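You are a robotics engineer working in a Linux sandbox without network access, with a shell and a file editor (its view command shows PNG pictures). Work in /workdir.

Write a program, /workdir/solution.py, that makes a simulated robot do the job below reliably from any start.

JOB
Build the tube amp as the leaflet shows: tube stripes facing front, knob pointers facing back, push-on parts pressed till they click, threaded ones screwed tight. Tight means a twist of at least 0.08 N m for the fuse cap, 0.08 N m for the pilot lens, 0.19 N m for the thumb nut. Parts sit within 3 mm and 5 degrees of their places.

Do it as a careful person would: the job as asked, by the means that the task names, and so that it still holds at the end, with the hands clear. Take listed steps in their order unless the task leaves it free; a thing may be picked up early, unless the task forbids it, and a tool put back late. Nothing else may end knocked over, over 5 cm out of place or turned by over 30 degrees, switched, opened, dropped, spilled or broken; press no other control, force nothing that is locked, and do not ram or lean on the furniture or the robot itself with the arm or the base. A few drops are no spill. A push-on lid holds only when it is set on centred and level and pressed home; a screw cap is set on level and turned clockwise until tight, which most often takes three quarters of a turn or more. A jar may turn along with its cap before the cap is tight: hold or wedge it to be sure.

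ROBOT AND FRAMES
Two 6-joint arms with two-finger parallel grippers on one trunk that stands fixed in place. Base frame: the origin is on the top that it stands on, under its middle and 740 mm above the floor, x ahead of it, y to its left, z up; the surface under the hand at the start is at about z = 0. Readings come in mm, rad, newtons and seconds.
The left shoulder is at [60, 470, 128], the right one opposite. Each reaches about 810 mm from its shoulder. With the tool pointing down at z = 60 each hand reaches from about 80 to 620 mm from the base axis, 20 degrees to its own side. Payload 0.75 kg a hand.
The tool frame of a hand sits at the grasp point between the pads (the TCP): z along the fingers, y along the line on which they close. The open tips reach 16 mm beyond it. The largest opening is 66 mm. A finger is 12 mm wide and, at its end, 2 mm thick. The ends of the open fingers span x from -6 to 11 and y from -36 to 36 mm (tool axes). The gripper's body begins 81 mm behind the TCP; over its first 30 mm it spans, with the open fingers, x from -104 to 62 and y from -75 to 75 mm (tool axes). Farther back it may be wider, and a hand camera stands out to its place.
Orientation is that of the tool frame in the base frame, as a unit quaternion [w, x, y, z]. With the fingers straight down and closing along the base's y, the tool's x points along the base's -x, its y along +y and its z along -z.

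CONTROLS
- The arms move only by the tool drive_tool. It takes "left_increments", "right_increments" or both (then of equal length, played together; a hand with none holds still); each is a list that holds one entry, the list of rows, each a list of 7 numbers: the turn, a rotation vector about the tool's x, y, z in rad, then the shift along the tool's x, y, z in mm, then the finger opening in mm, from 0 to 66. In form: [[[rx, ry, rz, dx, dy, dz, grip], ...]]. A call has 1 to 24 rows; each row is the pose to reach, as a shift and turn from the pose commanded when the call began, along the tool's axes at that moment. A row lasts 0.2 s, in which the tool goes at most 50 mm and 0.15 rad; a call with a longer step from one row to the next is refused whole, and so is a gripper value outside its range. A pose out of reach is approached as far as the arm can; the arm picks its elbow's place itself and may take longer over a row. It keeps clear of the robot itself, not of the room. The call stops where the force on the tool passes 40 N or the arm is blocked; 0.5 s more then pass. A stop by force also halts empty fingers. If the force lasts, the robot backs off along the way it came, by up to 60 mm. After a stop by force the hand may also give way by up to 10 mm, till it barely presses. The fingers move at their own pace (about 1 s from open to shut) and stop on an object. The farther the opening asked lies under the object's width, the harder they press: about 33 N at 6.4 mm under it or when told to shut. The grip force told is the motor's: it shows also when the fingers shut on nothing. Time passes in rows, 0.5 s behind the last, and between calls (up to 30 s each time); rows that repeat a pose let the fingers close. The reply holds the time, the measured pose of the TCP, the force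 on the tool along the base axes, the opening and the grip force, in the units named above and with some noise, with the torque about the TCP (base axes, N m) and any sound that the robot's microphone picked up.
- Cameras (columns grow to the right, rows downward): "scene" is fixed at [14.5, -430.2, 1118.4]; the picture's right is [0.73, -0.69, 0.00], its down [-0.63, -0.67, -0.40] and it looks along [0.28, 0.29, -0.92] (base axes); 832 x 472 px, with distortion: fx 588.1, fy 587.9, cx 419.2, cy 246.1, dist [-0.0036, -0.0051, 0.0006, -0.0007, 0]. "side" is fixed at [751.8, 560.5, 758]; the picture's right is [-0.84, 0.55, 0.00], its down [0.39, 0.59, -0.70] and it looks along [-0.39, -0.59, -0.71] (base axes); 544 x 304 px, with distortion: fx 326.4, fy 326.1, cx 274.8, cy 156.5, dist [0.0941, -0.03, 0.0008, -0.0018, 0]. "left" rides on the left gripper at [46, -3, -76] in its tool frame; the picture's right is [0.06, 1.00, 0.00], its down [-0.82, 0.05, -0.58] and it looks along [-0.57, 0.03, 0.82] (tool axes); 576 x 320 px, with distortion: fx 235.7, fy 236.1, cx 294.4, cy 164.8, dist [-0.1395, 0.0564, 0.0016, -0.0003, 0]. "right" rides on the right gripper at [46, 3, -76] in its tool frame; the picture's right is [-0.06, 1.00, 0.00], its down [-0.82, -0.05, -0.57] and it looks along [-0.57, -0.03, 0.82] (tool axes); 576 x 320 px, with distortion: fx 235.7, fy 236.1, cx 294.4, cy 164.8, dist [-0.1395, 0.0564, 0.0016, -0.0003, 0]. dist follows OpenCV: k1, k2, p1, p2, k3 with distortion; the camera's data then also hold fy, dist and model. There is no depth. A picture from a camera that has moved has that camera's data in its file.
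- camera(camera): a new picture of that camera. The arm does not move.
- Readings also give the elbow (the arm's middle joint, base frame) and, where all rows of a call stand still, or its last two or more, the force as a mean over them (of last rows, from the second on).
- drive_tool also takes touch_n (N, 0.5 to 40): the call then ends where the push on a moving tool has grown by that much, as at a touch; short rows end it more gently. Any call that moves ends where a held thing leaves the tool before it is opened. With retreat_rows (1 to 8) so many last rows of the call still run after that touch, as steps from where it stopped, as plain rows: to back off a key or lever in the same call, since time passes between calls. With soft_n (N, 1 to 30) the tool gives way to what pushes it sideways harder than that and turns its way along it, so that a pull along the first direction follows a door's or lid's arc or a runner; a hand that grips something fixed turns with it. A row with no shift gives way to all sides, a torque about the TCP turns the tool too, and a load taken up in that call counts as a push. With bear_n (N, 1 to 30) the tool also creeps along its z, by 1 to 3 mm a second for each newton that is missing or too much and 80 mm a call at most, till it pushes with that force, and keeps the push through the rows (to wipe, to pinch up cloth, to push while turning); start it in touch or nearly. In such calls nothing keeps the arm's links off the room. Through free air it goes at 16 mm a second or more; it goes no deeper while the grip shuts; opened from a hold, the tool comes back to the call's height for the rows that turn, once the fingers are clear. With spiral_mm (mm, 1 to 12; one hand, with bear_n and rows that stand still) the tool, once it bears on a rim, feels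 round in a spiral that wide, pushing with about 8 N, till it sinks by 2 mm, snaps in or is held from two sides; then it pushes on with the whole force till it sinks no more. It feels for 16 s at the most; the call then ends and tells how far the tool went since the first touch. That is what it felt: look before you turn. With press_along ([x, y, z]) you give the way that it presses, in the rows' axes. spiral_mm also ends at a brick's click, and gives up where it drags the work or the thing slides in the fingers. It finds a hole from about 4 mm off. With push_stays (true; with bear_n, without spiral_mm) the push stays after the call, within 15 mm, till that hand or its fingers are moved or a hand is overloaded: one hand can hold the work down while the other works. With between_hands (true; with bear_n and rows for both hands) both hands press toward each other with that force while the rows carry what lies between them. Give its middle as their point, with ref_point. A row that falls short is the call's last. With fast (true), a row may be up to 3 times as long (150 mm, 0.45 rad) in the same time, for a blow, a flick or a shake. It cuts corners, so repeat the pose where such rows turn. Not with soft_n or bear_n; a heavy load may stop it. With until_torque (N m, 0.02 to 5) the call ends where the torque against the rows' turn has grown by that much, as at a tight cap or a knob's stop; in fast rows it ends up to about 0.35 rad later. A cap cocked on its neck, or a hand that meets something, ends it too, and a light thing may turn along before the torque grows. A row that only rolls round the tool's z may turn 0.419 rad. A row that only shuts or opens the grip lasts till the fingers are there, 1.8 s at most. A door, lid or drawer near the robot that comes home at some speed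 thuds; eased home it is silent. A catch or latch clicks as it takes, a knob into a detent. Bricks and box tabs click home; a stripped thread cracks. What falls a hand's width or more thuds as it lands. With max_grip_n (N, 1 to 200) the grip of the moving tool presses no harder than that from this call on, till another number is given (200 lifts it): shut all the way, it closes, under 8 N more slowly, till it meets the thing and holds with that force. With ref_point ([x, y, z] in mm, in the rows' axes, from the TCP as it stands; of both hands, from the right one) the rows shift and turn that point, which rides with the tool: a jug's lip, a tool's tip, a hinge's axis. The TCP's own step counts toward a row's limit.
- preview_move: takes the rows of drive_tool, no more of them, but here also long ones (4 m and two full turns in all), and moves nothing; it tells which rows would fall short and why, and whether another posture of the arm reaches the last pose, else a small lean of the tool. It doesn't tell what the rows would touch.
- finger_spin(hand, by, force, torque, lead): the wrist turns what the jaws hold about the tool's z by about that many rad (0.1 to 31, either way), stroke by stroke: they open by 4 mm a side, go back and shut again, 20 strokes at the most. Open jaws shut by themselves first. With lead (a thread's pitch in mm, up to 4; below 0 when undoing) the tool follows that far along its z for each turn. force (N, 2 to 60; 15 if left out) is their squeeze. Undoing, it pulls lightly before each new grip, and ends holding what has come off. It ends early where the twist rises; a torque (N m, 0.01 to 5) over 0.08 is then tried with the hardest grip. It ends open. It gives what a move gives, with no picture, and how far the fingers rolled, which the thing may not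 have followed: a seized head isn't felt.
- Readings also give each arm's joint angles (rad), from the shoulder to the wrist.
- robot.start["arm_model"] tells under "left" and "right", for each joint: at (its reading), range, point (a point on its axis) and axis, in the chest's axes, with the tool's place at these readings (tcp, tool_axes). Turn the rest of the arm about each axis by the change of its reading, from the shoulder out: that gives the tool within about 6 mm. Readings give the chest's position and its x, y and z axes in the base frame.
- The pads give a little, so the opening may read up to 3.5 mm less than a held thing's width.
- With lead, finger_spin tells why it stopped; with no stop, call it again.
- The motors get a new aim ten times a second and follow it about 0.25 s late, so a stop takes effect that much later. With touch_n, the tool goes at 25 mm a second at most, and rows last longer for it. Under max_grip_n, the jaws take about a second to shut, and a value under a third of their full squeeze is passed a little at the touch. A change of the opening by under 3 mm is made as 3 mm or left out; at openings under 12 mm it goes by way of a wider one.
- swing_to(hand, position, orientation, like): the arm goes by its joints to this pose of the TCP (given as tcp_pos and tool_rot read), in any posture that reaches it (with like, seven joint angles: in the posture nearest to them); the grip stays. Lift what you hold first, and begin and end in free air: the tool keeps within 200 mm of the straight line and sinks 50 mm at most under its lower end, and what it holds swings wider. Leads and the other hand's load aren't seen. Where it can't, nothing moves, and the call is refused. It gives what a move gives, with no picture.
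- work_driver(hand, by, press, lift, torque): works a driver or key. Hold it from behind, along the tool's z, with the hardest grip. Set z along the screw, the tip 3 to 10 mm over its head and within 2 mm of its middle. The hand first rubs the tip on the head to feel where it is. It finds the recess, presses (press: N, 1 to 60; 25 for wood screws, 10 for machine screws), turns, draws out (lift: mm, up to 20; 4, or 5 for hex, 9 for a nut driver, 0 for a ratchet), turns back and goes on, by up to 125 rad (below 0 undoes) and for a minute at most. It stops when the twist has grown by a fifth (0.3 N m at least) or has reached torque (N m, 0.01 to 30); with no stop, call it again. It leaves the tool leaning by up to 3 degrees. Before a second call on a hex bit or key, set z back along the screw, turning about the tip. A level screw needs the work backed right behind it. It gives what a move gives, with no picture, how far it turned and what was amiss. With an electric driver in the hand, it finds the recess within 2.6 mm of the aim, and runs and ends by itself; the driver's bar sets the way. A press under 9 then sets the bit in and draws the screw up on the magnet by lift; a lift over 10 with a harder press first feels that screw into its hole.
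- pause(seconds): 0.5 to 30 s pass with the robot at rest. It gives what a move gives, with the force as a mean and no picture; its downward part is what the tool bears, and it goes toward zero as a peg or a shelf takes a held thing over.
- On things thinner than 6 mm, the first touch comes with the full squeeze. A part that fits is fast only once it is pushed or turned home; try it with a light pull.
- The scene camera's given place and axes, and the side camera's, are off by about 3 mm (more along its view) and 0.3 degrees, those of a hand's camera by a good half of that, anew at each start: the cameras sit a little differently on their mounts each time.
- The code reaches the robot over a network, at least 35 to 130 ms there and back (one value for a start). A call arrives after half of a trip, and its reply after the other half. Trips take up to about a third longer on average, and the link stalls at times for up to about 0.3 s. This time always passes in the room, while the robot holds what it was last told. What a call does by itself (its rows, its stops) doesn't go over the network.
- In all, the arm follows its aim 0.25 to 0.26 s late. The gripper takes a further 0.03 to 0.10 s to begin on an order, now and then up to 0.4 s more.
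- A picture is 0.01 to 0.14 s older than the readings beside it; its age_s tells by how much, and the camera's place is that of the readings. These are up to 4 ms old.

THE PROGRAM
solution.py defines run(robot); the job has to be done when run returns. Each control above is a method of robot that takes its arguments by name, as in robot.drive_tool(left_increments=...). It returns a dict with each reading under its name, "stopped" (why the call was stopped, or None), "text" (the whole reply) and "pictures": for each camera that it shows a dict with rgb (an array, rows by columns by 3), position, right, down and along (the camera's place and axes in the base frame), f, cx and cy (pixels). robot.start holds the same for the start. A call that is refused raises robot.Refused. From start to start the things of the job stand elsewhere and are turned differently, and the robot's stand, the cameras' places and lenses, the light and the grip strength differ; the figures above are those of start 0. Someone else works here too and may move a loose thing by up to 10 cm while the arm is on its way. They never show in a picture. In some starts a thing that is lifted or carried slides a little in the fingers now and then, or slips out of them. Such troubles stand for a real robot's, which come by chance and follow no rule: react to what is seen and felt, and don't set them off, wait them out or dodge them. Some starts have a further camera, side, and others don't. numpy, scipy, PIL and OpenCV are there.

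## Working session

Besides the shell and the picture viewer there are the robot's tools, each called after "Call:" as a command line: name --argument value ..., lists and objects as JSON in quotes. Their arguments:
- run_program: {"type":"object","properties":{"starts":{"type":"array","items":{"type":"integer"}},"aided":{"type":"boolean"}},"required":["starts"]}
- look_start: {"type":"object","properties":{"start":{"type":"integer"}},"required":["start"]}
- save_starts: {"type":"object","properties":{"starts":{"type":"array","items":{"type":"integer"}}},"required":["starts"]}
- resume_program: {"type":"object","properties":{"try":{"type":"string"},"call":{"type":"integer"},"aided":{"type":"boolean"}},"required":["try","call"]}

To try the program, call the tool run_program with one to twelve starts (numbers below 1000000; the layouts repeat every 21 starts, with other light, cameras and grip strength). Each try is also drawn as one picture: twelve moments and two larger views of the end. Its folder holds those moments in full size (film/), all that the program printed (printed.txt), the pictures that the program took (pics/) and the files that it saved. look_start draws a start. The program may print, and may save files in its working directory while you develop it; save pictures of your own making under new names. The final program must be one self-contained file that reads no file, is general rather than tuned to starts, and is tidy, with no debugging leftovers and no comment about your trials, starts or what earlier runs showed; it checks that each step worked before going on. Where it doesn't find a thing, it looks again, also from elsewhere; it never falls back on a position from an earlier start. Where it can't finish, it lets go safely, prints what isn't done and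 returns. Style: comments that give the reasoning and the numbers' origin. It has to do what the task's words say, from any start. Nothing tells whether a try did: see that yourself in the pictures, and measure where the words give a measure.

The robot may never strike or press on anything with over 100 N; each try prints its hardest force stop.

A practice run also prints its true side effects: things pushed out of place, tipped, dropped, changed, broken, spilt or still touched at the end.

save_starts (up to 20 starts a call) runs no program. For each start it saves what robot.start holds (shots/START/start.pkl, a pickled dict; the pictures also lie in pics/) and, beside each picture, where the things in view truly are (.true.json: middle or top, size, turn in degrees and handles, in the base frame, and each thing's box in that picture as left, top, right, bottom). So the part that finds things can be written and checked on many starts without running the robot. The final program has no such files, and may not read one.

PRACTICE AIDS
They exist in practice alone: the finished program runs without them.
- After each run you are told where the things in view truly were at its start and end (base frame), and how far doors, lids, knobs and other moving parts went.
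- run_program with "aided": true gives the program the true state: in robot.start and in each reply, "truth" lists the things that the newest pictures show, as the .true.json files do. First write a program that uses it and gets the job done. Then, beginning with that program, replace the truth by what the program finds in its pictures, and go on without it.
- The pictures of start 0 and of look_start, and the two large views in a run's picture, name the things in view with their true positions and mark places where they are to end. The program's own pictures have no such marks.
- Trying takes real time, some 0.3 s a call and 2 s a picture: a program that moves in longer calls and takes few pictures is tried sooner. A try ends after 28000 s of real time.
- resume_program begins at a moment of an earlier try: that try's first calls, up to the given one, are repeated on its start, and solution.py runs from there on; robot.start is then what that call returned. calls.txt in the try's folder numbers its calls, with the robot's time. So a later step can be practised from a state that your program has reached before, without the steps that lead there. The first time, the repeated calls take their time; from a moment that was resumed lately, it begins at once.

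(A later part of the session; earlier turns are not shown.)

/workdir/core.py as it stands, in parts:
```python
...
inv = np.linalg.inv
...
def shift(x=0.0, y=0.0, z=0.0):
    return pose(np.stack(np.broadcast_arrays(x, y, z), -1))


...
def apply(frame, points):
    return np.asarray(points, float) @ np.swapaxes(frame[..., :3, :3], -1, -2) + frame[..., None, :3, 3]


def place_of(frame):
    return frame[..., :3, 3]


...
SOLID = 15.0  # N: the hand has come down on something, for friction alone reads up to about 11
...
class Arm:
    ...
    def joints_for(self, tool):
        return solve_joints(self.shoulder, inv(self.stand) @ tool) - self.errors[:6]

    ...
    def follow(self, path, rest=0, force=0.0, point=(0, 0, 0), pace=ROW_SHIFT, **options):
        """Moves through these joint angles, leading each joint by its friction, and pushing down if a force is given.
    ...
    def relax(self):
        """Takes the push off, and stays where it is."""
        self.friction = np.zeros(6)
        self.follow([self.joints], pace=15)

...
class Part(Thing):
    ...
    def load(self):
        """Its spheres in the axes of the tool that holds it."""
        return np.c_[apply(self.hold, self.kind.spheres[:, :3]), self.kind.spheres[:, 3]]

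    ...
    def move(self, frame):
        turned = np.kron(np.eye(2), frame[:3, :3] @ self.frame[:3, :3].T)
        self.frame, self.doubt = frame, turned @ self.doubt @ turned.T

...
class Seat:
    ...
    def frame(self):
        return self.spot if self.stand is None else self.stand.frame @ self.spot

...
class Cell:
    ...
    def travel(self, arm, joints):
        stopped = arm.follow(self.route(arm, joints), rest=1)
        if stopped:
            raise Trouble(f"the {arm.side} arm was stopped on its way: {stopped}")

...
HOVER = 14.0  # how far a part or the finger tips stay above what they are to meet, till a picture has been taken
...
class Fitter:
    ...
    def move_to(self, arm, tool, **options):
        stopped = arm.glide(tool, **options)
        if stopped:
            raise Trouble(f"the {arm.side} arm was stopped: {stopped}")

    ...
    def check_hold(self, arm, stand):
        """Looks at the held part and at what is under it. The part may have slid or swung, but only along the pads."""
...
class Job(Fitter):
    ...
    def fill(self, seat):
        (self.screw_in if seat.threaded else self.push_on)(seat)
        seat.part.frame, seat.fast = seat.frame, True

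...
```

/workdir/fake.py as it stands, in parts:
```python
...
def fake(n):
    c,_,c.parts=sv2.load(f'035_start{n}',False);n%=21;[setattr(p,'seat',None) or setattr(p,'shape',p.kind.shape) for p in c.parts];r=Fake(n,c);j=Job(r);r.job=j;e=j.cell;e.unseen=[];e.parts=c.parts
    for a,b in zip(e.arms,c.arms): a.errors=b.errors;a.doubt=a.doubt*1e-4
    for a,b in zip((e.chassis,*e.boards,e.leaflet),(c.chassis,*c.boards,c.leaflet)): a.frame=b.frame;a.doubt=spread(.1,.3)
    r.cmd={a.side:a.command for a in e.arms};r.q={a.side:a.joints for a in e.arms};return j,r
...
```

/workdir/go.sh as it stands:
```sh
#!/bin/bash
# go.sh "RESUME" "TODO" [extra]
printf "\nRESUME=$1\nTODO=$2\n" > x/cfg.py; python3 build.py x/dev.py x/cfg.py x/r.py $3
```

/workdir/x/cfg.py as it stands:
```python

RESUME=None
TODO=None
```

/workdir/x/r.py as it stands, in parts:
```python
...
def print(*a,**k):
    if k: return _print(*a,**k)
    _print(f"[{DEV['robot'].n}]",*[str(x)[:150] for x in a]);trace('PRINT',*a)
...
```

View /workdir/v/b.png

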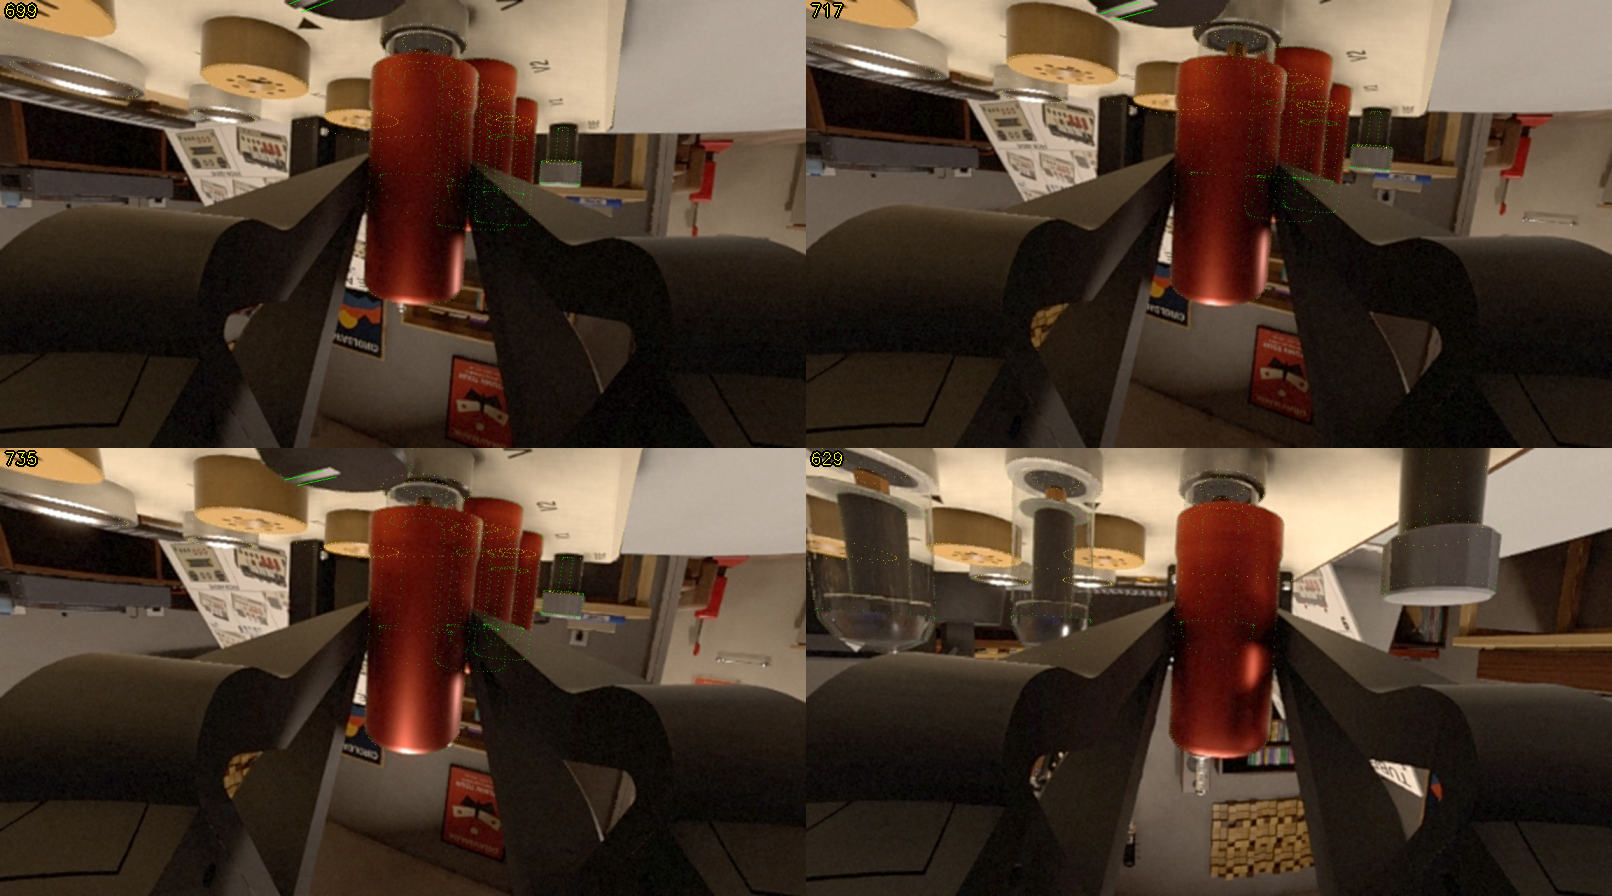

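```bash
cd /workdir && cat > t125.py <<'E'
import pickle,collections,numpy as np
from core import *
np.set_printoptions(precision=1,suppress=True,linewidth=200)
rows=pickle.load(open('/tmp/land2.pkl','rb'))
for r in rows:
    g=r['g'];hold=[p for p in g['parts'] if p['hold'] is not None][0]['hold'];F=g['tool']@hold
    eye=apply(inv(F),[place_of(g['frame'])])[0];r['eye']=(round(np.hypot(*eye[:2])/15)*15,round(eye[2]/15)*15)
    r['tilt']=int(round(np.degrees(np.arctan2(g['tool'][2,0],-g['tool'][2,2]))/15)*15);r['gz']=int(round(place_of(inv(hold))[2]/10)*10)
    r['tracked']=g['tracked'];r['side']=g['side']
    r['f']=(len(r['feel'])>0 and r['feel'][0][1][2]<61.5)
for key in(('tracked',),('side',),('tilt',),('tilt','gz'),('tilt','tracked')):
    G=collections.defaultdict(list)
    for r in rows: G[tuple(r[k] for k in key)].append(r)
    for k in sorted(G): v=G[k];print(key,k,len(v),'ok',sum(r['ok'] for r in v),'feelok',sum(r['f'] for r in v),'pop',sum(r['pop'] for r in v),collections.Counter(r['eye'] for r in v).most_common(1) if len(key)>1 else '')
E
python3 t125.py
```

```text
('tracked',) (False,) 45 ok 9 feelok 18 pop 11 
('tracked',) (True,) 100 ok 36 feelok 41 pop 12 
('side',) ('left',) 119 ok 34 feelok 52 pop 19 
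('side',) ('right',) 26 ok 11 feelok 7 pop 4 
('tilt',) (-60,) 33 ok 9 feelok 14 pop 3 
('tilt',) (-45,) 60 ok 18 feelok 20 pop 14 
('tilt',) (-30,) 14 ok 6 feelok 4 pop 2 
('tilt',) (-15,) 21 ok 9 feelok 8 pop 2 
('tilt',) (15,) 1 ok 1 feelok 0 pop 0 
('tilt',) (30,) 2 ok 1 feelok 1 pop 0 
('tilt',) (45,) 4 ok 0 feelok 4 pop 2 
('tilt',) (60,) 10 ok 1 feelok 8 pop 0 
('tilt', 'gz') (-60, 40) 12 ok 2 feelok 7 pop 1 [((90, 30), 6)]
('tilt', 'gz') (-60, 50) 7 ok 3 feelok 3 pop 0 [((90, 45), 5)]
('tilt', 'gz') (-60, 60) 14 ok 4 feelok 4 pop 2 [((90, 60), 9)]
('tilt', 'gz') (-45, 40) 7 ok 3 feelok 3 pop 1 [((90, 60), 7)]
('tilt', 'gz') (-45, 50) 17 ok 6 feelok 6 pop 1 [((90, 60), 10)]
('tilt', 'gz') (-45, 60) 36 ok 9 feelok 11 pop 12 [((90, 75), 34)]
('tilt', 'gz') (-30, 50) 2 ok 1 feelok 1 pop 1 [((75, 90), 1)]
('tilt', 'gz') (-30, 60) 12 ok 5 feelok 3 pop 1 [((75, 105), 8)]
('tilt', 'gz') (-15, 30) 1 ok 1 feelok 0 pop 0 [((60, 90), 1)]
('tilt', 'gz') (-15, 40) 6 ok 2 feelok 4 pop 1 [((60, 105), 4)]
('tilt', 'gz') (-15, 50) 4 ok 1 feelok 1 pop 0 [((60, 105), 4)]
('tilt', 'gz') (-15, 60) 10 ok 5 feelok 3 pop 1 [((60, 120), 9)]
('tilt', 'gz') (15, 50) 1 ok 1 feelok 0 pop 0 [((15, 135), 1)]
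('tilt', 'gz') (30, 60) 2 ok 1 feelok 1 pop 0 [((0, 135), 1)]
('tilt', 'gz') (45, 30) 2 ok 0 feelok 2 pop 1 [((30, 120), 2)]
('tilt', 'gz') (45, 50) 1 ok 0 feelok 1 pop 0 [((30, 135), 1)]
('tilt', 'gz') (45, 60) 1 ok 0 feelok 1 pop 1 [((30, 135), 1)]
('tilt', 'gz') (60, 30) 5 ok 0 feelok 4 pop 0 [((60, 105), 3)]
('tilt', 'gz') (60, 40) 4 ok 1 feelok 3 pop 0 [((45, 120), 3)]
('tilt', 'gz') (60, 50) 1 ok 0 feelok 1 pop 0 [((45, 120), 1)]
('tilt', 'tracked') (-60, False) 16 ok 4 feelok 7 pop 0 [((90, 60), 7)]
('tilt', 'tracked') (-60, True) 17 ok 5 feelok 7 pop 3 [((90, 30), 5)]
('tilt', 'tracked') (-45, False) 23 ok 3 feelok 8 pop 10 [((90, 75), 18)]
('tilt', 'tracked') (-45, True) 37 ok 15 feelok 12 pop 4 [((90, 75), 23)]
('tilt', 'tracked') (-30, False) 4 ok 2 feelok 1 pop 1 [((75, 105), 2)]
('tilt', 'tracked') (-30, True) 10 ok 4 feelok 3 pop 1 [((75, 105), 7)]
('tilt', 'tracked') (-15, False) 1 ok 0 feelok 1 pop 0 [((60, 120), 1)]
('tilt', 'tracked') (-15, True) 20 ok 9 feelok 7 pop 2 [((60, 120), 8)]
('tilt', 'tracked') (15, True) 1 ok 1 feelok 0 pop 0 [((15, 135), 1)]
('tilt', 'tracked') (30, False) 1 ok 0 feelok 1 pop 0 [((0, 135), 1)]
('tilt', 'tracked') (30, True) 1 ok 1 feelok 0 pop 0 [((0, 150), 1)]
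('tilt', 'tracked') (45, True) 4 ok 0 feelok 4 pop 2 [((30, 135), 2)]
('tilt', 'tracked') (60, True) 10 ok 1 feelok 8 pop 0 [((45, 120), 4)]
```

```bash
cd /workdir && cat x/r.py; sed -n 150,200p x/dev.py; cat build.py; cat fake.py | head -70
```

```text
_fill=Job.fill
def _f(j,s):
    i=j.seats.index(s);trace('SEAT',i,s.kind.name)
    try: _fill(j,s)
    except Trouble as e: trace('FILL TROUBLE',e);raise
    DONE.append(f"{i}@{DEV['robot'].n}");snap(j)
Job.fill=_f;DONE=[]
_print=print
def print(*a,**k):
    if k: return _print(*a,**k)
    _print(f"[{DEV['robot'].n}]",*[str(x)[:150] for x in a]);trace('PRINT',*a)
wrap_method(Job,'check_seated',lambda j,r,s,a:f"{r and round(r,1)} {where(s.part,s)} {truth_of(s.part)}")
wrap_method(Cell,'find_parts',lambda c,r,*a:'missing '+str([k.name for k in KINDS.values() if c.missing(k)])+' '+' '.join(describe(p) for p in r if len(r)<4 or p.kind.count==1))
def run(robot):
    j=begin(robot,RESUME);c=j.cell;t0=time.process_time();w0=time.time()
    try:
        if not RESUME: j.persist(c.get_to_know,j.empty_hands);snap(j);DONE.append(f"known@{DEV['robot'].n}")
        for i in TODO or range(19):
            s=j.seats[i];c.ear.clicks=0;j.planner.snags=[]
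            if not s.fast and not j.persist(lambda:j.fill(s),lambda:j.recover(s)) and not s.filled: raise Trouble('seat %d'%i)
            j.empty_hands();j.press_again(s)
    except Trouble as e: print('GAVE UP',e)
    except Exception as e: _print('CRASH',repr(e),[(f.name,f.lineno) for f in traceback.extract_tb(e.__traceback__)][-4:])
    try: j.withdraw()
    except Exception as e: _print('withdraw',repr(e))
    dump();_print(DONE[-1:],len(DONE),f'cpu {time.process_time()-t0:.0f} wall {time.time()-w0:.0f}');trace('DONE',*DONE)
import sys,glob,re
def core():
    return '\n\n\n'.join(open(f).read().strip('\n') for f in sorted(glob.glob('/workdir/src/*.py')))+'\n'
if __name__=='__main__':
    s=core()
    open('/workdir/core.py','w').write(s)
    for extra in sys.argv[1:]: s+='\n'+open(extra).read()
    open('/workdir/solution.py','w').write(s.rstrip()+'\n')
    compile(s,'solution.py','exec'); print(len(s.splitlines()),'lines')
# kinematic dry run of the whole job on surveyed layouts: catches crashes, reach and route failures
import sys,time,pickle,traceback,core
from core import *
import sv2
class Fake:
    class Refused(Exception): pass
    def __init__(s,n,c):
        s.start=pickle.load(open(f'shots/{n}/start.pkl','rb'));s.n=0;s.pics=0;s.rows=0;s.r=dict(s.start);s.cmd={};s.strokes=0
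    def sync(s,a):
        q=s.cmd[a.side]+SAG;q=q-np.clip(q-s.q[a.side],-FRICTION,FRICTION);s.q[a.side]=q;T=joint_frames(a.shoulder,q)[-1]
        s.r[a.side+'_tcp_pos']=place_of(T);x=Rotation.from_matrix(T[:3,:3]).as_quat();s.r[a.side+'_tool_rot']=[x[3],*x[:3]]
    def drive_tool(s,**k):
        s.n+=1;h='left' if 'left_increments' in k else 'right';a=s.job.cell.arms[h=='right'];R=np.array(k[h+'_increments'][0]);s.rows+=len(R);assert 1<=len(R)<=24
        P=np.concatenate([[np.eye(4)],pose(R[:,3:6],rotation(R[:,:3]))]);d=twist_between(P[:-1],P[1:]);assert norm(d[:,:3],axis=1).max()<=.15 and norm(d[:,3:],axis=1).max()<=50
        s.cmd[h]=solve_joints(a.shoulder,joint_frames(a.shoulder,s.cmd[h])[-1]@P[-1]);assert np.isfinite(s.cmd[h]).all()
        fr=[f.name for f in traceback.extract_stack()];s.r['stopped']=None;s.r['text']=''
        if 'stroke' in fr and 'until_torque' in k:
            s.strokes+=1
            if s.strokes>4: s.r["stopped"]="torque";s.cmd[h]=s.q[h]
        if 'press_on_top' in fr and 'press' in fr: s.r['text']='heard: snap'
        elif 'press' in fr: pass
        elif not(k.get('until_torque') and s.r['stopped']): s.sync(a)
        s.r[h+'_width']=R[-1,6] if R[-1,6]>0 else s.kind.width-1
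        return dict(s.r)
    def pause(s,seconds): return dict(s.r)
    def camera(s,camera):
        s.pics+=1;p=dict(s.start['pictures'][camera])
        if camera!='scene':
            a=s.job.cell.arms[camera=='right'];T=joint_frames(a.shoulder,s.q[camera])[-1]@a.nominal_mount;p.update(position=place_of(T),right=T[:3,0],down=T[:3,1],along=T[:3,2])
        return dict(pictures={camera:p},text="")
def fake(n):
    c,_,c.parts=sv2.load(f'035_start{n}',False);n%=21;[setattr(p,'seat',None) or setattr(p,'shape',p.kind.shape) for p in c.parts];r=Fake(n,c);j=Job(r);r.job=j;e=j.cell;e.unseen=[];e.parts=c.parts
    for a,b in zip(e.arms,c.arms): a.errors=b.errors;a.doubt=a.doubt*1e-4
    for a,b in zip((e.chassis,*e.boards,e.leaflet),(c.chassis,*c.boards,c.leaflet)): a.frame=b.frame;a.doubt=spread(.1,.3)
    r.cmd={a.side:a.command for a in e.arms};r.q={a.side:a.joints for a in e.arms};return j,r
core.fit=lambda view,shape,prior,cov,solids=():Fit(prior,np.eye(6),100,.9)
core.seek=lambda kind,views,places,weights,solids,sockets,guesses,random:[(.7,g) for g in guesses]
def fm(p,views,solids):
    if not p.__dict__.get('spun'): p.spun=True;p.frame=p.frame@turn(Z,np.random.uniform(0,7))
    p.shape=Marked(p.kind.shape);return .7
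Part.find_mark=fm
if __name__=='__main__':
  for n in map(int,sys.argv[1:]):
    j,r=fake(n);t=time.process_time();out=[]
    for i,s in enumerate(j.seats):
        r.kind=s.kind;r.strokes=0;j.cell.ear.clicks=0
        try: j.fill(s)
        except Trouble as e:
            out.append(f'{i}:{e} [{">".join(f.name for f in traceback.extract_tb(e.__traceback__)[2:])}]')
            for a in j.cell.arms:
                if a.part: p=a.part;a.part=p.hold=None;p.frame=s.frame;p.seat=s
    print(n,f'{time.process_time()-t:.0f}s calls {r.n} rows {r.rows} pics {r.pics}',*out,sep='\n   ',flush=True)
```

```bash
cd /workdir && cat > x/exp.py <<'E'
_set_in=Fitter.set_in
def exp_set_in(self,part,move):
    cell,arm,seat=self.cell,move.arm,move.seat
    if part.kind.name!='shield' or seat not in cell.seats or seat.__dict__.get('tried'): return _set_in(self,part,move)
    seat.tried=True;rng=cell.random
    def tool(h,o=(0,0)): return shift(o[0],o[1],h)@seat.frame@move.spin@inv(part.hold)
    def offset(): return place_of(arm.tool@part.hold-seat.frame)
    def creep(rim,level,o):
        lag=0
        for _ in range(12):
            before=offset()[2];step=np.clip((before-rim)/2.5,2,6)
            self.move_to(arm,tool(before-step,o),step=2,rest=1);trace('      at',offset())
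            lag=max(lag+offset()[2]-(before-step),0)*(offset()[2]<rim+2.5)
            if offset()[2]<level or lag>2.5 or arm.bearing>SOLID: break
        return offset()[2]<level
    cell.travel(arm,arm.joints_for(tool(seat.depth+HOVER)));self.check_hold(arm,seat.stand)
    rim=seat.rims[0];self.move_to(arm,tool(rim+8),step=3,rest=1);self.check_hold(arm,seat.stand)
    if creep(rim,rim-3.5,(0,0)):
        rim=seat.rims[1];level=rim-3.5
        for n,S in enumerate(list(rng.permutation(list('PQR')))+list(rng.permutation(list('PQR')))):
            self.move_to(arm,tool(rim+8),step=3,rest=1);self.check_hold(arm,seat.stand)
            b=rng.normal(0,.5,2)*(n>0);n0=DEV['robot'].n;ok=first=creep(rim,level,b);h0=offset()[2];k=0;a0=rng.uniform(0,7)
            if not ok and not cell.ear.clicks:
                if S=='P':
                    for k in range(1,9):
                        o=b+.6*k**.5*np.array([np.cos(a0+2.4*k),np.sin(a0+2.4*k)])
                        self.move_to(arm,shift(z=4)@arm.tool,step=3);self.move_to(arm,tool(h0+2,o),step=3,rest=1)
                        ok=creep(rim,level,o)
                        if ok or cell.ear.clicks: break
                else:
                    self.move_to(arm,shift(z=4)@arm.tool,step=3);self.move_to(arm,tool(h0+2,b),step=3,rest=1)
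                    for k in range(1,19):
                        if S=='Q': os=[b+.42*k**.5*np.array([np.cos(a0+2.4*k),np.sin(a0+2.4*k)])]
                        else: os=[b+.1*t*np.array([np.cos(a0+t),np.sin(a0+t)]) for t in 3*np.sqrt([2*k-1,2*k])]
                        arm.follow(arm.joints_for(np.array([tool(h0-.7,o) for o in os])),rest=1,force=3,point=place_of(part.hold),pace=3)
                        trace('      at',offset(),'aim',os[-1])
                        if offset()[2]<h0-1.3:
                            ok=creep(rim,level,offset()[:2])
                            if ok: break
                            h0=min(h0,offset()[2]);self.move_to(arm,shift(z=4)@arm.tool,step=3);self.move_to(arm,tool(h0+2,os[-1]),step=3,rest=1)
                        if cell.ear.clicks: break
            trace('TRIAL',S,n,'first',int(first),'ok',int(ok),'k',k,'calls',DEV['robot'].n-n0,'pop',cell.ear.clicks,'b',b,'end',offset(),'tilt',tilt_of(arm.tool),arm.side)
            arm.relax();self.move_to(arm,shift(z=rim+8-offset()[2])@arm.tool,step=3,rest=1)
            if cell.ear.clicks: break
    self.move_to(arm,shift(z=seat.depth+HOVER-offset()[2])@arm.tool,step=4,rest=1)
    return _set_in(self,part,move)
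Fitter.set_in=exp_set_in
E
./go.sh None "[5,6,7,8,9,10]" x/exp.py && cat > /tmp/f2.py <<'E'
import sys;sys.path.insert(0,'/workdir')
import fake,core
from core import *
DEV={}
def trace(*a):
    if a[0]=='TRIAL': print(*a)
def tilt_of(T): return 0
exec(open('/workdir/x/exp.py').read())
j,r=fake.fake(119);DEV['robot']=r
for i in (5,8):
    s=j.seats[i];r.kind=s.kind;j.cell.ear.clicks=0;j.fill(s)
print('ok')
E
python3 /tmp/f2.py
```

```text
2558 lines
TRIAL Q 0 first 1 ok 1 k 0 calls 6 pop 0 b [-0. -0.] end [-0.    0.    3.91] tilt 0 left
TRIAL P 1 first 1 ok 1 k 0 calls 6 pop 0 b [-0.05  0.28] end [-0.14  0.22  3.34] tilt 0 left
TRIAL R 2 first 1 ok 1 k 0 calls 6 pop 0 b [-0.91 -0.44] end [-0.91 -0.42  2.97] tilt 0 left
TRIAL Q 3 first 1 ok 1 k 0 calls 5 pop 0 b [-0.21 -0.14] end [-0.14 -0.14  4.81] tilt 0 left
TRIAL R 4 first 1 ok 1 k 0 calls 6 pop 0 b [-0.26  0.15] end [-0.27  0.21  3.26] tilt 0 left
TRIAL P 5 first 1 ok 1 k 0 calls 6 pop 0 b [-0.02 -0.35] end [-0.05 -0.37  3.11] tilt 0 left
ok
```

Call:
run_program --starts '[222,226,228,229,230,232,234,236]' --aided true

```text
start 222: the program ran to its end; ended at 1877 s after 1000 calls; force stops 6, the hardest at 54 N; side effects: none; picture: runs/047_start222/film.png
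truly, at the start (base frame, mm): amp chassis middle [355.0, -6.0, 90.0], turned 6.0 degrees; tube guard middle [346.0, -469.0, 24.0], turned 5.0 degrees; small tube middle [231.0, 308.0, 38.0], turned -87.0 degrees; tube shield middle [408.0, 285.0, 23.0], turned -143.0 degrees; small tube middle [234.0, 246.0, 38.0], turned -87.0 degrees; tube shield middle [353.0, 303.0, 23.0], turned -32.0 degrees; small tube middle [237.0, 184.0, 38.0], turned -87.0 degrees; tube shield middle [364.0, 190.0, 39.0], turned -87.0 degrees; power tube middle [298.0, 249.0, 56.0], turned -62.0 degrees; power tube middle [301.0, 187.0, 56.0], turned -122.0 degrees; rectifier tube middle [295.0, 311.0, 52.0], turned -72.0 degrees; filter capacitor middle [413.0, 351.0, 22.0], turned -105.0 degrees; filter capacitor middle [433.0, 186.0, 22.0], turned -91.0 degrees; amp knob middle [254.0, -344.0, 17.0], turned -167.0 degrees; amp knob middle [301.0, -344.0, 17.0], turned -55.0 degrees; amp knob middle [361.0, -339.0, 17.0], turned -15.0 degrees
truly, at the end (base frame, mm): amp chassis middle [355.0, -6.0, 90.0], turned 6.0 degrees; tube guard middle [346.0, -469.0, 24.0], turned 5.0 degrees; small tube middle [304.0, -72.0, 86.0], turned 119.0 degrees; tube shield middle [258.0, -76.0, 87.0], turned -112.0 degrees; small tube middle [258.0, -76.0, 86.0], turned 159.0 degrees; tube shield middle [349.0, -67.0, 87.0], turned 59.0 degrees; small tube middle [350.0, -68.0, 86.0], turned 175.0 degrees; tube shield middle [304.0, -72.0, 87.0], turned -132.0 degrees; power tube middle [297.0, 250.0, 56.0], turned -63.0 degrees; power tube middle [300.0, 188.0, 56.0], turned -122.0 degrees; rectifier tube middle [294.0, 312.0, 52.0], turned -73.0 degrees; filter capacitor middle [413.0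, 351.0, 22.0], turned -107.0 degrees; filter capacitor middle [432.0, 186.0, 22.0], turned -91.0 degrees; amp knob middle [254.0, -344.0, 17.0], turned -167.0 degrees; amp knob middle [301.0, -344.0, 17.0], turned -55.0 degrees; amp knob middle [361.0, -339.0, 17.0], turned -15.0 degrees
[630] Trouble: the shield has not gone home.
[655] Trouble: the shield has levered another part out.
['10@997'] 7 cpu 193 wall 2442

start 226: the program ran to its end; ended at 1740 s after 855 calls; force stops 0; side effects: none; picture: runs/047_start226/film.png
truly, at the start (base frame, mm): amp chassis middle [268.0, -47.0, 90.0], turned 7.0 degrees; tube guard middle [340.0, -455.0, 24.0], turned 0.0 degrees; small tube middle [244.0, 307.0, 38.0], turned -90.0 degrees; tube shield middle [368.0, 317.0, 23.0], turned -79.0 degrees; small tube middle [244.0, 245.0, 38.0], turned -90.0 degrees; tube shield middle [372.0, 245.0, 39.0], turned -90.0 degrees; small tube middle [244.0, 183.0, 38.0], turned -90.0 degrees; tube shield middle [449.0, 186.0, 23.0], turned -129.0 degrees; power tube middle [308.0, 245.0, 56.0], turned -65.0 degrees; power tube middle [308.0, 183.0, 56.0], turned -125.0 degrees; rectifier tube middle [308.0, 307.0, 52.0], turned -75.0 degrees; filter capacitor middle [463.0, 330.0, 22.0], turned -82.0 degrees; filter capacitor middle [433.0, 244.0, 22.0], turned -51.0 degrees; amp knob middle [244.0, -314.0, 17.0], turned 150.0 degrees; amp knob middle [305.0, -327.0, 17.0], turned -60.0 degrees; amp knob middle [365.0, -327.0, 17.0], turned -20.0 degrees
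truly, at the end (base frame, mm): amp chassis middle [268.0, -47.0, 90.0], turned 7.0 degrees; tube guard middle [340.0, -455.0, 24.0], turned 0.0 degrees; small tube middle [217.0, -113.0, 86.0], turned -173.0 degrees; tube shield middle [171.0, -118.0, 87.0], turned -150.0 degrees; small tube middle [263.0, -108.0, 86.0], turned 157.0 degrees; tube shield middle [217.0, -113.0, 87.0], turned 58.0 degrees; small tube middle [171.0, -118.0, 86.0], turned 175.0 degrees; tube shield middle [263.0, -108.0, 87.0], turned -86.0 degrees; power tube middle [308.0, 246.0, 56.0], turned -65.0 degrees; power tube middle [308.0, 184.0, 56.0], turned -125.0 degrees; rectifier tube middle [308.0, 308.0, 52.0], turned -75.0 degrees; filter capacitor middle [464.0, 330.0, 22.0], turned -80.0 degrees; filter capacitor middle [433.0, 244.0, 22.0], turned -51.0 degrees; amp knob middle [244.0, -314.0, 17.0], turned 150.0 degrees; amp knob middle [305.0, -327.0, 17.0], turned -60.0 degrees; amp knob middle [365.0, -327.0, 17.0], turned -20.0 degrees
[443] Trouble: the shield has levered another part out.
[531] Trouble: the shield has levered another part out.
[585] Trouble: the shield has levered another part out.
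[789] Trouble: the shield has levered another part out.
['10@853'] 7 cpu 204 wall 2112

start 228: the program ran to its end; ended at 1493 s after 845 calls; force stops 0; side effects: none; picture: runs/047_start228/film.png
truly, at the start (base frame, mm): amp chassis middle [320.0, -77.0, 90.0], turned -90.0 degrees; tube guard middle [350.0, -460.0, 24.0], turned -3.0 degrees; small tube middle [244.0, 307.0, 38.0], turned -90.0 degrees; tube shield middle [446.0, 325.0, 23.0], turned -175.0 degrees; small tube middle [244.0, 245.0, 38.0], turned -90.0 degrees; tube shield middle [438.0, 123.0, 15.0], turned -105.0 degrees; small tube middle [244.0, 183.0, 38.0], turned -90.0 degrees; tube shield middle [386.0, 179.0, 23.0], turned -93.0 degrees; power tube middle [308.0, 245.0, 56.0], turned -65.0 degrees; power tube middle [308.0, 183.0, 56.0], turned -125.0 degrees; rectifier tube middle [308.0, 307.0, 52.0], turned -75.0 degrees; filter capacitor middle [400.0, 335.0, 22.0], turned 33.0 degrees; filter capacitor middle [365.0, 279.0, 22.0], turned 120.0 degrees; amp knob middle [261.0, -328.0, 17.0], turned -143.0 degrees; amp knob middle [321.0, -331.0, 17.0], turned -63.0 degrees; amp knob middle [381.0, -334.0, 17.0], turned -23.0 degrees
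truly, at the end (base frame, mm): amp chassis middle [320.0, -77.0, 90.0], turned -90.0 degrees; tube guard middle [350.0, -460.0, 24.0], turned -3.0 degrees; small tube middle [260.0, -19.0, 86.0], turned -56.0 degrees; tube shield middle [260.0, -65.0, 87.0], turned -158.0 degrees; small tube middle [260.0, 28.0, 86.0], turned -95.0 degrees; tube shield middle [260.0, -19.0, 87.0], turned -90.0 degrees; small tube middle [260.0, -65.0, 86.0], turned 46.0 degrees; tube shield middle [260.0, 27.0, 87.0], turned 32.0 degrees; power tube middle [308.0, 245.0, 56.0], turned -65.0 degrees; power tube middle [308.0, 183.0, 56.0], turned -125.0 degrees; rectifier tube middle [308.0, 307.0, 52.0], turned -75.0 degrees; filter capacitor middle [400.0, 335.0, 22.0], turned 32.0 degrees; filter capacitor middle [365.0, 279.0, 22.0], turned 120.0 degrees; amp knob middle [261.0, -328.0, 17.0], turned -143.0 degrees; amp knob middle [321.0, -331.0, 17.0], turned -63.0 degrees; amp knob middle [381.0, -334.0, 17.0], turned -23.0 degrees
[624] Trouble: the shield has levered another part out.
['10@843'] 7 cpu 167 wall 1945

start 229: the program ran to its end; ended at 1202 s after 612 calls; force stops 0; side effects: none; picture: runs/047_start229/film.png
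truly, at the start (base frame, mm): amp chassis middle [285.0, -42.0, 90.0], turned -7.0 degrees; tube guard middle [341.0, -447.0, 24.0], turned -1.0 degrees; small tube middle [244.0, 307.0, 38.0], turned -90.0 degrees; tube shield middle [378.0, 341.0, 23.0], turned 91.0 degrees; small tube middle [244.0, 245.0, 38.0], turned -90.0 degrees; tube shield middle [443.0, 329.0, 23.0], turned -128.0 degrees; small tube middle [244.0, 183.0, 38.0], turned -90.0 degrees; tube shield middle [398.0, 147.0, 23.0], turned 55.0 degrees; power tube middle [308.0, 245.0, 56.0], turned -65.0 degrees; power tube middle [308.0, 183.0, 56.0], turned -125.0 degrees; rectifier tube middle [308.0, 307.0, 52.0], turned -75.0 degrees; filter capacitor middle [391.0, 238.0, 22.0], turned -50.0 degrees; filter capacitor middle [158.0, 359.0, 14.0], turned -4.0 degrees; amp knob middle [248.0, -318.0, 17.0], turned -141.0 degrees; amp knob middle [308.0, -319.0, 17.0], turned -61.0 degrees; amp knob middle [368.0, -320.0, 17.0], turned -21.0 degrees
truly, at the end (base frame, mm): amp chassis middle [285.0, -42.0, 90.0], turned -7.0 degrees; tube guard middle [341.0, -447.0, 24.0], turned -1.0 degrees; small tube middle [267.0, -101.0, 86.0], turned 120.0 degrees; tube shield middle [175.0, -90.0, 87.0], turned 140.0 degrees; small tube middle [176.0, -90.0, 86.0], turned -139.0 degrees; tube shield middle [221.0, -95.0, 87.0], turned 163.0 degrees; small tube middle [221.0, -95.0, 86.0], turned -149.0 degrees; tube shield middle [267.0, -100.0, 87.0], turned 81.0 degrees; power tube middle [307.0, 247.0, 56.0], turned -66.0 degrees; power tube middle [306.0, 185.0, 56.0], turned -126.0 degrees; rectifier tube middle [307.0, 309.0, 52.0], turned -76.0 degrees; filter capacitor middle [390.0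, 239.0, 22.0], turned -51.0 degrees; filter capacitor middle [158.0, 359.0, 14.0], turned -4.0 degrees; amp knob middle [248.0, -318.0, 17.0], turned -141.0 degrees; amp knob middle [308.0, -319.0, 17.0], turned -61.0 degrees; amp knob middle [368.0, -320.0, 17.0], turned -21.0 degrees
[469] Trouble: the shield has levered another part out.
['10@610'] 7 cpu 162 wall 1615

start 230: the program ran to its end; ended at 1469 s after 790 calls; force stops 0; side effects: none; picture: runs/047_start230/film.png
truly, at the start (base frame, mm): amp chassis middle [286.0, -33.0, 90.0], turned 14.0 degrees; tube guard middle [340.0, -405.0, 24.0], turned 0.0 degrees; small tube middle [229.0, 360.0, 38.0], turned -90.0 degrees; tube shield middle [378.0, 515.0, 15.0], turned 75.0 degrees; small tube middle [229.0, 298.0, 38.0], turned -90.0 degrees; tube shield middle [352.0, 237.0, 23.0], turned -113.0 degrees; small tube middle [229.0, 236.0, 38.0], turned -90.0 degrees; tube shield middle [419.0, 313.0, 23.0], turned -174.0 degrees; power tube middle [293.0, 298.0, 56.0], turned -65.0 degrees; power tube middle [293.0, 236.0, 56.0], turned -125.0 degrees; rectifier tube middle [293.0, 360.0, 52.0], turned -75.0 degrees; filter capacitor middle [366.0, 142.0, 14.0], turned 41.0 degrees; filter capacitor middle [423.0, 393.0, 22.0], turned -56.0 degrees; amp knob middle [245.0, -277.0, 17.0], turned -140.0 degrees; amp knob middle [305.0, -277.0, 17.0], turned -60.0 degrees; amp knob middle [365.0, -277.0, 17.0], turned -20.0 degrees
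truly, at the end (base frame, mm): amp chassis middle [286.0, -33.0, 90.0], turned 14.0 degrees; tube guard middle [340.0, -405.0, 24.0], turned 0.0 degrees; small tube middle [289.0, -94.0, 86.0], turned -105.0 degrees; tube shield middle [289.0, -94.0, 87.0], turned 53.0 degrees; small tube middle [200.0, -117.0, 86.0], turned -155.0 degrees; tube shield middle [200.0, -117.0, 87.0], turned -146.0 degrees; small tube middle [245.0, -106.0, 86.0], turned -136.0 degrees; tube shield middle [244.0, -105.0, 87.0], turned 103.0 degrees; power tube middle [293.0, 298.0, 56.0], turned -65.0 degrees; power tube middle [293.0, 236.0, 56.0], turned -125.0 degrees; rectifier tube middle [294.0, 360.0, 52.0], turned -75.0 degrees; filter capacitor middle [365.0, 142.0, 14.0], turned 41.0 degrees; filter capacitor middle [423.0, 393.0, 22.0], turned -54.0 degrees; amp knob middle [245.0, -277.0, 17.0], turned -140.0 degrees; amp knob middle [305.0, -277.0, 17.0], turned -60.0 degrees; amp knob middle [365.0, -277.0, 17.0], turned -20.0 degrees
[676] Trouble: the shield has levered another part out.
[730] Trouble: the shield has levered another part out.
['10@788'] 7 cpu 148 wall 2028

start 232: the program ran to its end; ended at 1440 s after 760 calls; force stops 0; side effects: none; picture: runs/047_start232/film.png
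truly, at the start (base frame, mm): amp chassis middle [283.0, -89.0, 90.0], turned -175.0 degrees; tube guard middle [340.0, -455.0, 24.0], turned 0.0 degrees; small tube middle [236.0, 312.0, 38.0], turned -94.0 degrees; tube shield middle [455.0, 329.0, 23.0], turned -160.0 degrees; small tube middle [232.0, 250.0, 38.0], turned -94.0 degrees; tube shield middle [466.0, 276.0, 22.0], turned 0.0 degrees; small tube middle [228.0, 188.0, 38.0], turned -94.0 degrees; tube shield middle [447.0, 196.0, 23.0], turned 55.0 degrees; power tube middle [296.0, 246.0, 56.0], turned -69.0 degrees; power tube middle [292.0, 184.0, 56.0], turned -129.0 degrees; rectifier tube middle [300.0, 308.0, 52.0], turned -79.0 degrees; filter capacitor middle [387.0, 148.0, 22.0], turned 15.0 degrees; filter capacitor middle [362.0, 360.0, 19.0], turned -110.0 degrees; amp knob middle [259.0, -314.0, 17.0], turned -156.0 degrees; amp knob middle [305.0, -327.0, 17.0], turned -60.0 degrees; amp knob middle [354.0, -328.0, 17.0], turned 33.0 degrees
truly, at the end (base frame, mm): amp chassis middle [283.0, -89.0, 90.0], turned -175.0 degrees; tube guard middle [340.0, -455.0, 24.0], turned 0.0 degrees; small tube middle [381.0, -20.0, 86.0], turned -171.0 degrees; tube shield middle [335.0, -24.0, 87.0], turned -161.0 degrees; small tube middle [290.0, -28.0, 86.0], turned -121.0 degrees; tube shield middle [290.0, -28.0, 87.0], turned 147.0 degrees; small tube middle [336.0, -23.0, 86.0], turned -144.0 degrees; tube shield middle [381.0, -20.0, 87.0], turned 133.0 degrees; power tube middle [296.0, 247.0, 56.0], turned -69.0 degrees; power tube middle [292.0, 185.0, 56.0], turned -129.0 degrees; rectifier tube middle [300.0, 309.0, 52.0], turned -79.0 degrees; filter capacitor middle [387.0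, 148.0, 22.0], turned 15.0 degrees; filter capacitor middle [363.0, 360.0, 19.0], turned -139.0 degrees; amp knob middle [259.0, -314.0, 17.0], turned -156.0 degrees; amp knob middle [305.0, -327.0, 17.0], turned -60.0 degrees; amp knob middle [354.0, -328.0, 17.0], turned 33.0 degrees
[370] Trouble: the shield has levered another part out.
[449] Trouble: the shield has levered another part out.
['10@758'] 7 cpu 159 wall 1906

start 234: the program ran to its end; ended at 1330 s after 697 calls; force stops 0; side effects: none; picture: runs/047_start234/film.png
truly, at the start (base frame, mm): amp chassis middle [268.0, -109.0, 90.0], turned 165.0 degrees; tube guard middle [340.0, -455.0, 24.0], turned 0.0 degrees; small tube middle [244.0, 307.0, 38.0], turned -90.0 degrees; tube shield middle [372.0, 307.0, 39.0], turned -90.0 degrees; small tube middle [244.0, 245.0, 38.0], turned -90.0 degrees; tube shield middle [415.0, 338.0, 23.0], turned -179.0 degrees; small tube middle [244.0, 183.0, 38.0], turned -90.0 degrees; tube shield middle [372.0, 183.0, 39.0], turned -90.0 degrees; power tube middle [308.0, 245.0, 56.0], turned -65.0 degrees; power tube middle [308.0, 183.0, 56.0], turned -125.0 degrees; rectifier tube middle [308.0, 307.0, 52.0], turned -75.0 degrees; filter capacitor middle [424.0, 237.0, 22.0], turned 85.0 degrees; filter capacitor middle [456.0, 186.0, 22.0], turned -78.0 degrees; amp knob middle [264.0, -338.0, 17.0], turned 3.0 degrees; amp knob middle [305.0, -327.0, 17.0], turned -60.0 degrees; amp knob middle [352.0, -339.0, 17.0], turned 170.0 degrees
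truly, at the end (base frame, mm): amp chassis middle [268.0, -109.0, 90.0], turned 165.0 degrees; tube guard middle [340.0, -455.0, 24.0], turned 0.0 degrees; small tube middle [295.0, -54.0, 86.0], turned -79.0 degrees; tube shield middle [340.0, -67.0, 87.0], turned -3.0 degrees; small tube middle [340.0, -67.0, 86.0], turned -145.0 degrees; tube shield middle [295.0, -55.0, 87.0], turned 99.0 degrees; small tube middle [384.0, -79.0, 86.0], turned -142.0 degrees; tube shield middle [384.0, -79.0, 87.0], turned 0.0 degrees; power tube middle [306.0, 247.0, 56.0], turned -65.0 degrees; power tube middle [306.0, 185.0, 56.0], turned -125.0 degrees; rectifier tube middle [307.0, 309.0, 52.0], turned -75.0 degrees; filter capacitor middle [422.0, 238.0, 22.0], turned 84.0 degrees; filter capacitor middle [454.0, 187.0, 22.0], turned -78.0 degrees; amp knob middle [264.0, -338.0, 17.0], turned 3.0 degrees; amp knob middle [305.0, -327.0, 17.0], turned -60.0 degrees; amp knob middle [352.0, -339.0, 17.0], turned 170.0 degrees
[440] Trouble: the shield has levered another part out.
[489] Trouble: the shield has levered another part out.
['10@695'] 7 cpu 159 wall 1768

start 236: the program ran to its end; ended at 1197 s after 646 calls; force stops 0; side effects: none; picture: runs/047_start236/film.png
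truly, at the start (base frame, mm): amp chassis middle [300.0, -33.0, 90.0], turned -15.0 degrees; tube guard middle [330.0, -447.0, 24.0], turned -2.0 degrees; small tube middle [244.0, 307.0, 38.0], turned -90.0 degrees; tube shield middle [432.0, 234.0, 23.0], turned 95.0 degrees; small tube middle [244.0, 245.0, 38.0], turned -90.0 degrees; tube shield middle [372.0, 245.0, 39.0], turned -90.0 degrees; small tube middle [244.0, 183.0, 38.0], turned -90.0 degrees; tube shield middle [372.0, 183.0, 39.0], turned -90.0 degrees; power tube middle [308.0, 245.0, 56.0], turned -65.0 degrees; power tube middle [308.0, 183.0, 56.0], turned -125.0 degrees; rectifier tube middle [308.0, 307.0, 52.0], turned -75.0 degrees; filter capacitor middle [425.0, 415.0, 14.0], turned -85.0 degrees; filter capacitor middle [486.0, 190.0, 19.0], turned 55.0 degrees; amp knob middle [240.0, -316.0, 17.0], turned -142.0 degrees; amp knob middle [300.0, -318.0, 17.0], turned -62.0 degrees; amp knob middle [360.0, -320.0, 17.0], turned -22.0 degrees
truly, at the end (base frame, mm): amp chassis middle [300.0, -33.0, 90.0], turned -15.0 degrees; tube guard middle [330.0, -447.0, 24.0], turned -2.0 degrees; small tube middle [273.0, -88.0, 86.0], turned -123.0 degrees; tube shield middle [272.0, -88.0, 87.0], turned 170.0 degrees; small tube middle [183.0, -65.0, 86.0], turned -22.0 degrees; tube shield middle [228.0, -76.0, 87.0], turned 121.0 degrees; small tube middle [228.0, -77.0, 86.0], turned 130.0 degrees; tube shield middle [184.0, -64.0, 87.0], turned -101.0 degrees; power tube middle [308.0, 245.0, 56.0], turned -65.0 degrees; power tube middle [308.0, 183.0, 56.0], turned -125.0 degrees; rectifier tube middle [308.0, 307.0, 52.0], turned -75.0 degrees; filter capacitor middle [425.0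, 415.0, 14.0], turned -85.0 degrees; filter capacitor middle [608.0, 369.0, 14.0], turned -124.0 degrees; amp knob middle [240.0, -316.0, 17.0], turned -142.0 degrees; amp knob middle [300.0, -318.0, 17.0], turned -62.0 degrees; amp knob middle [360.0, -320.0, 17.0], turned -22.0 degrees
['10@644'] 7 cpu 152 wall 1664
```

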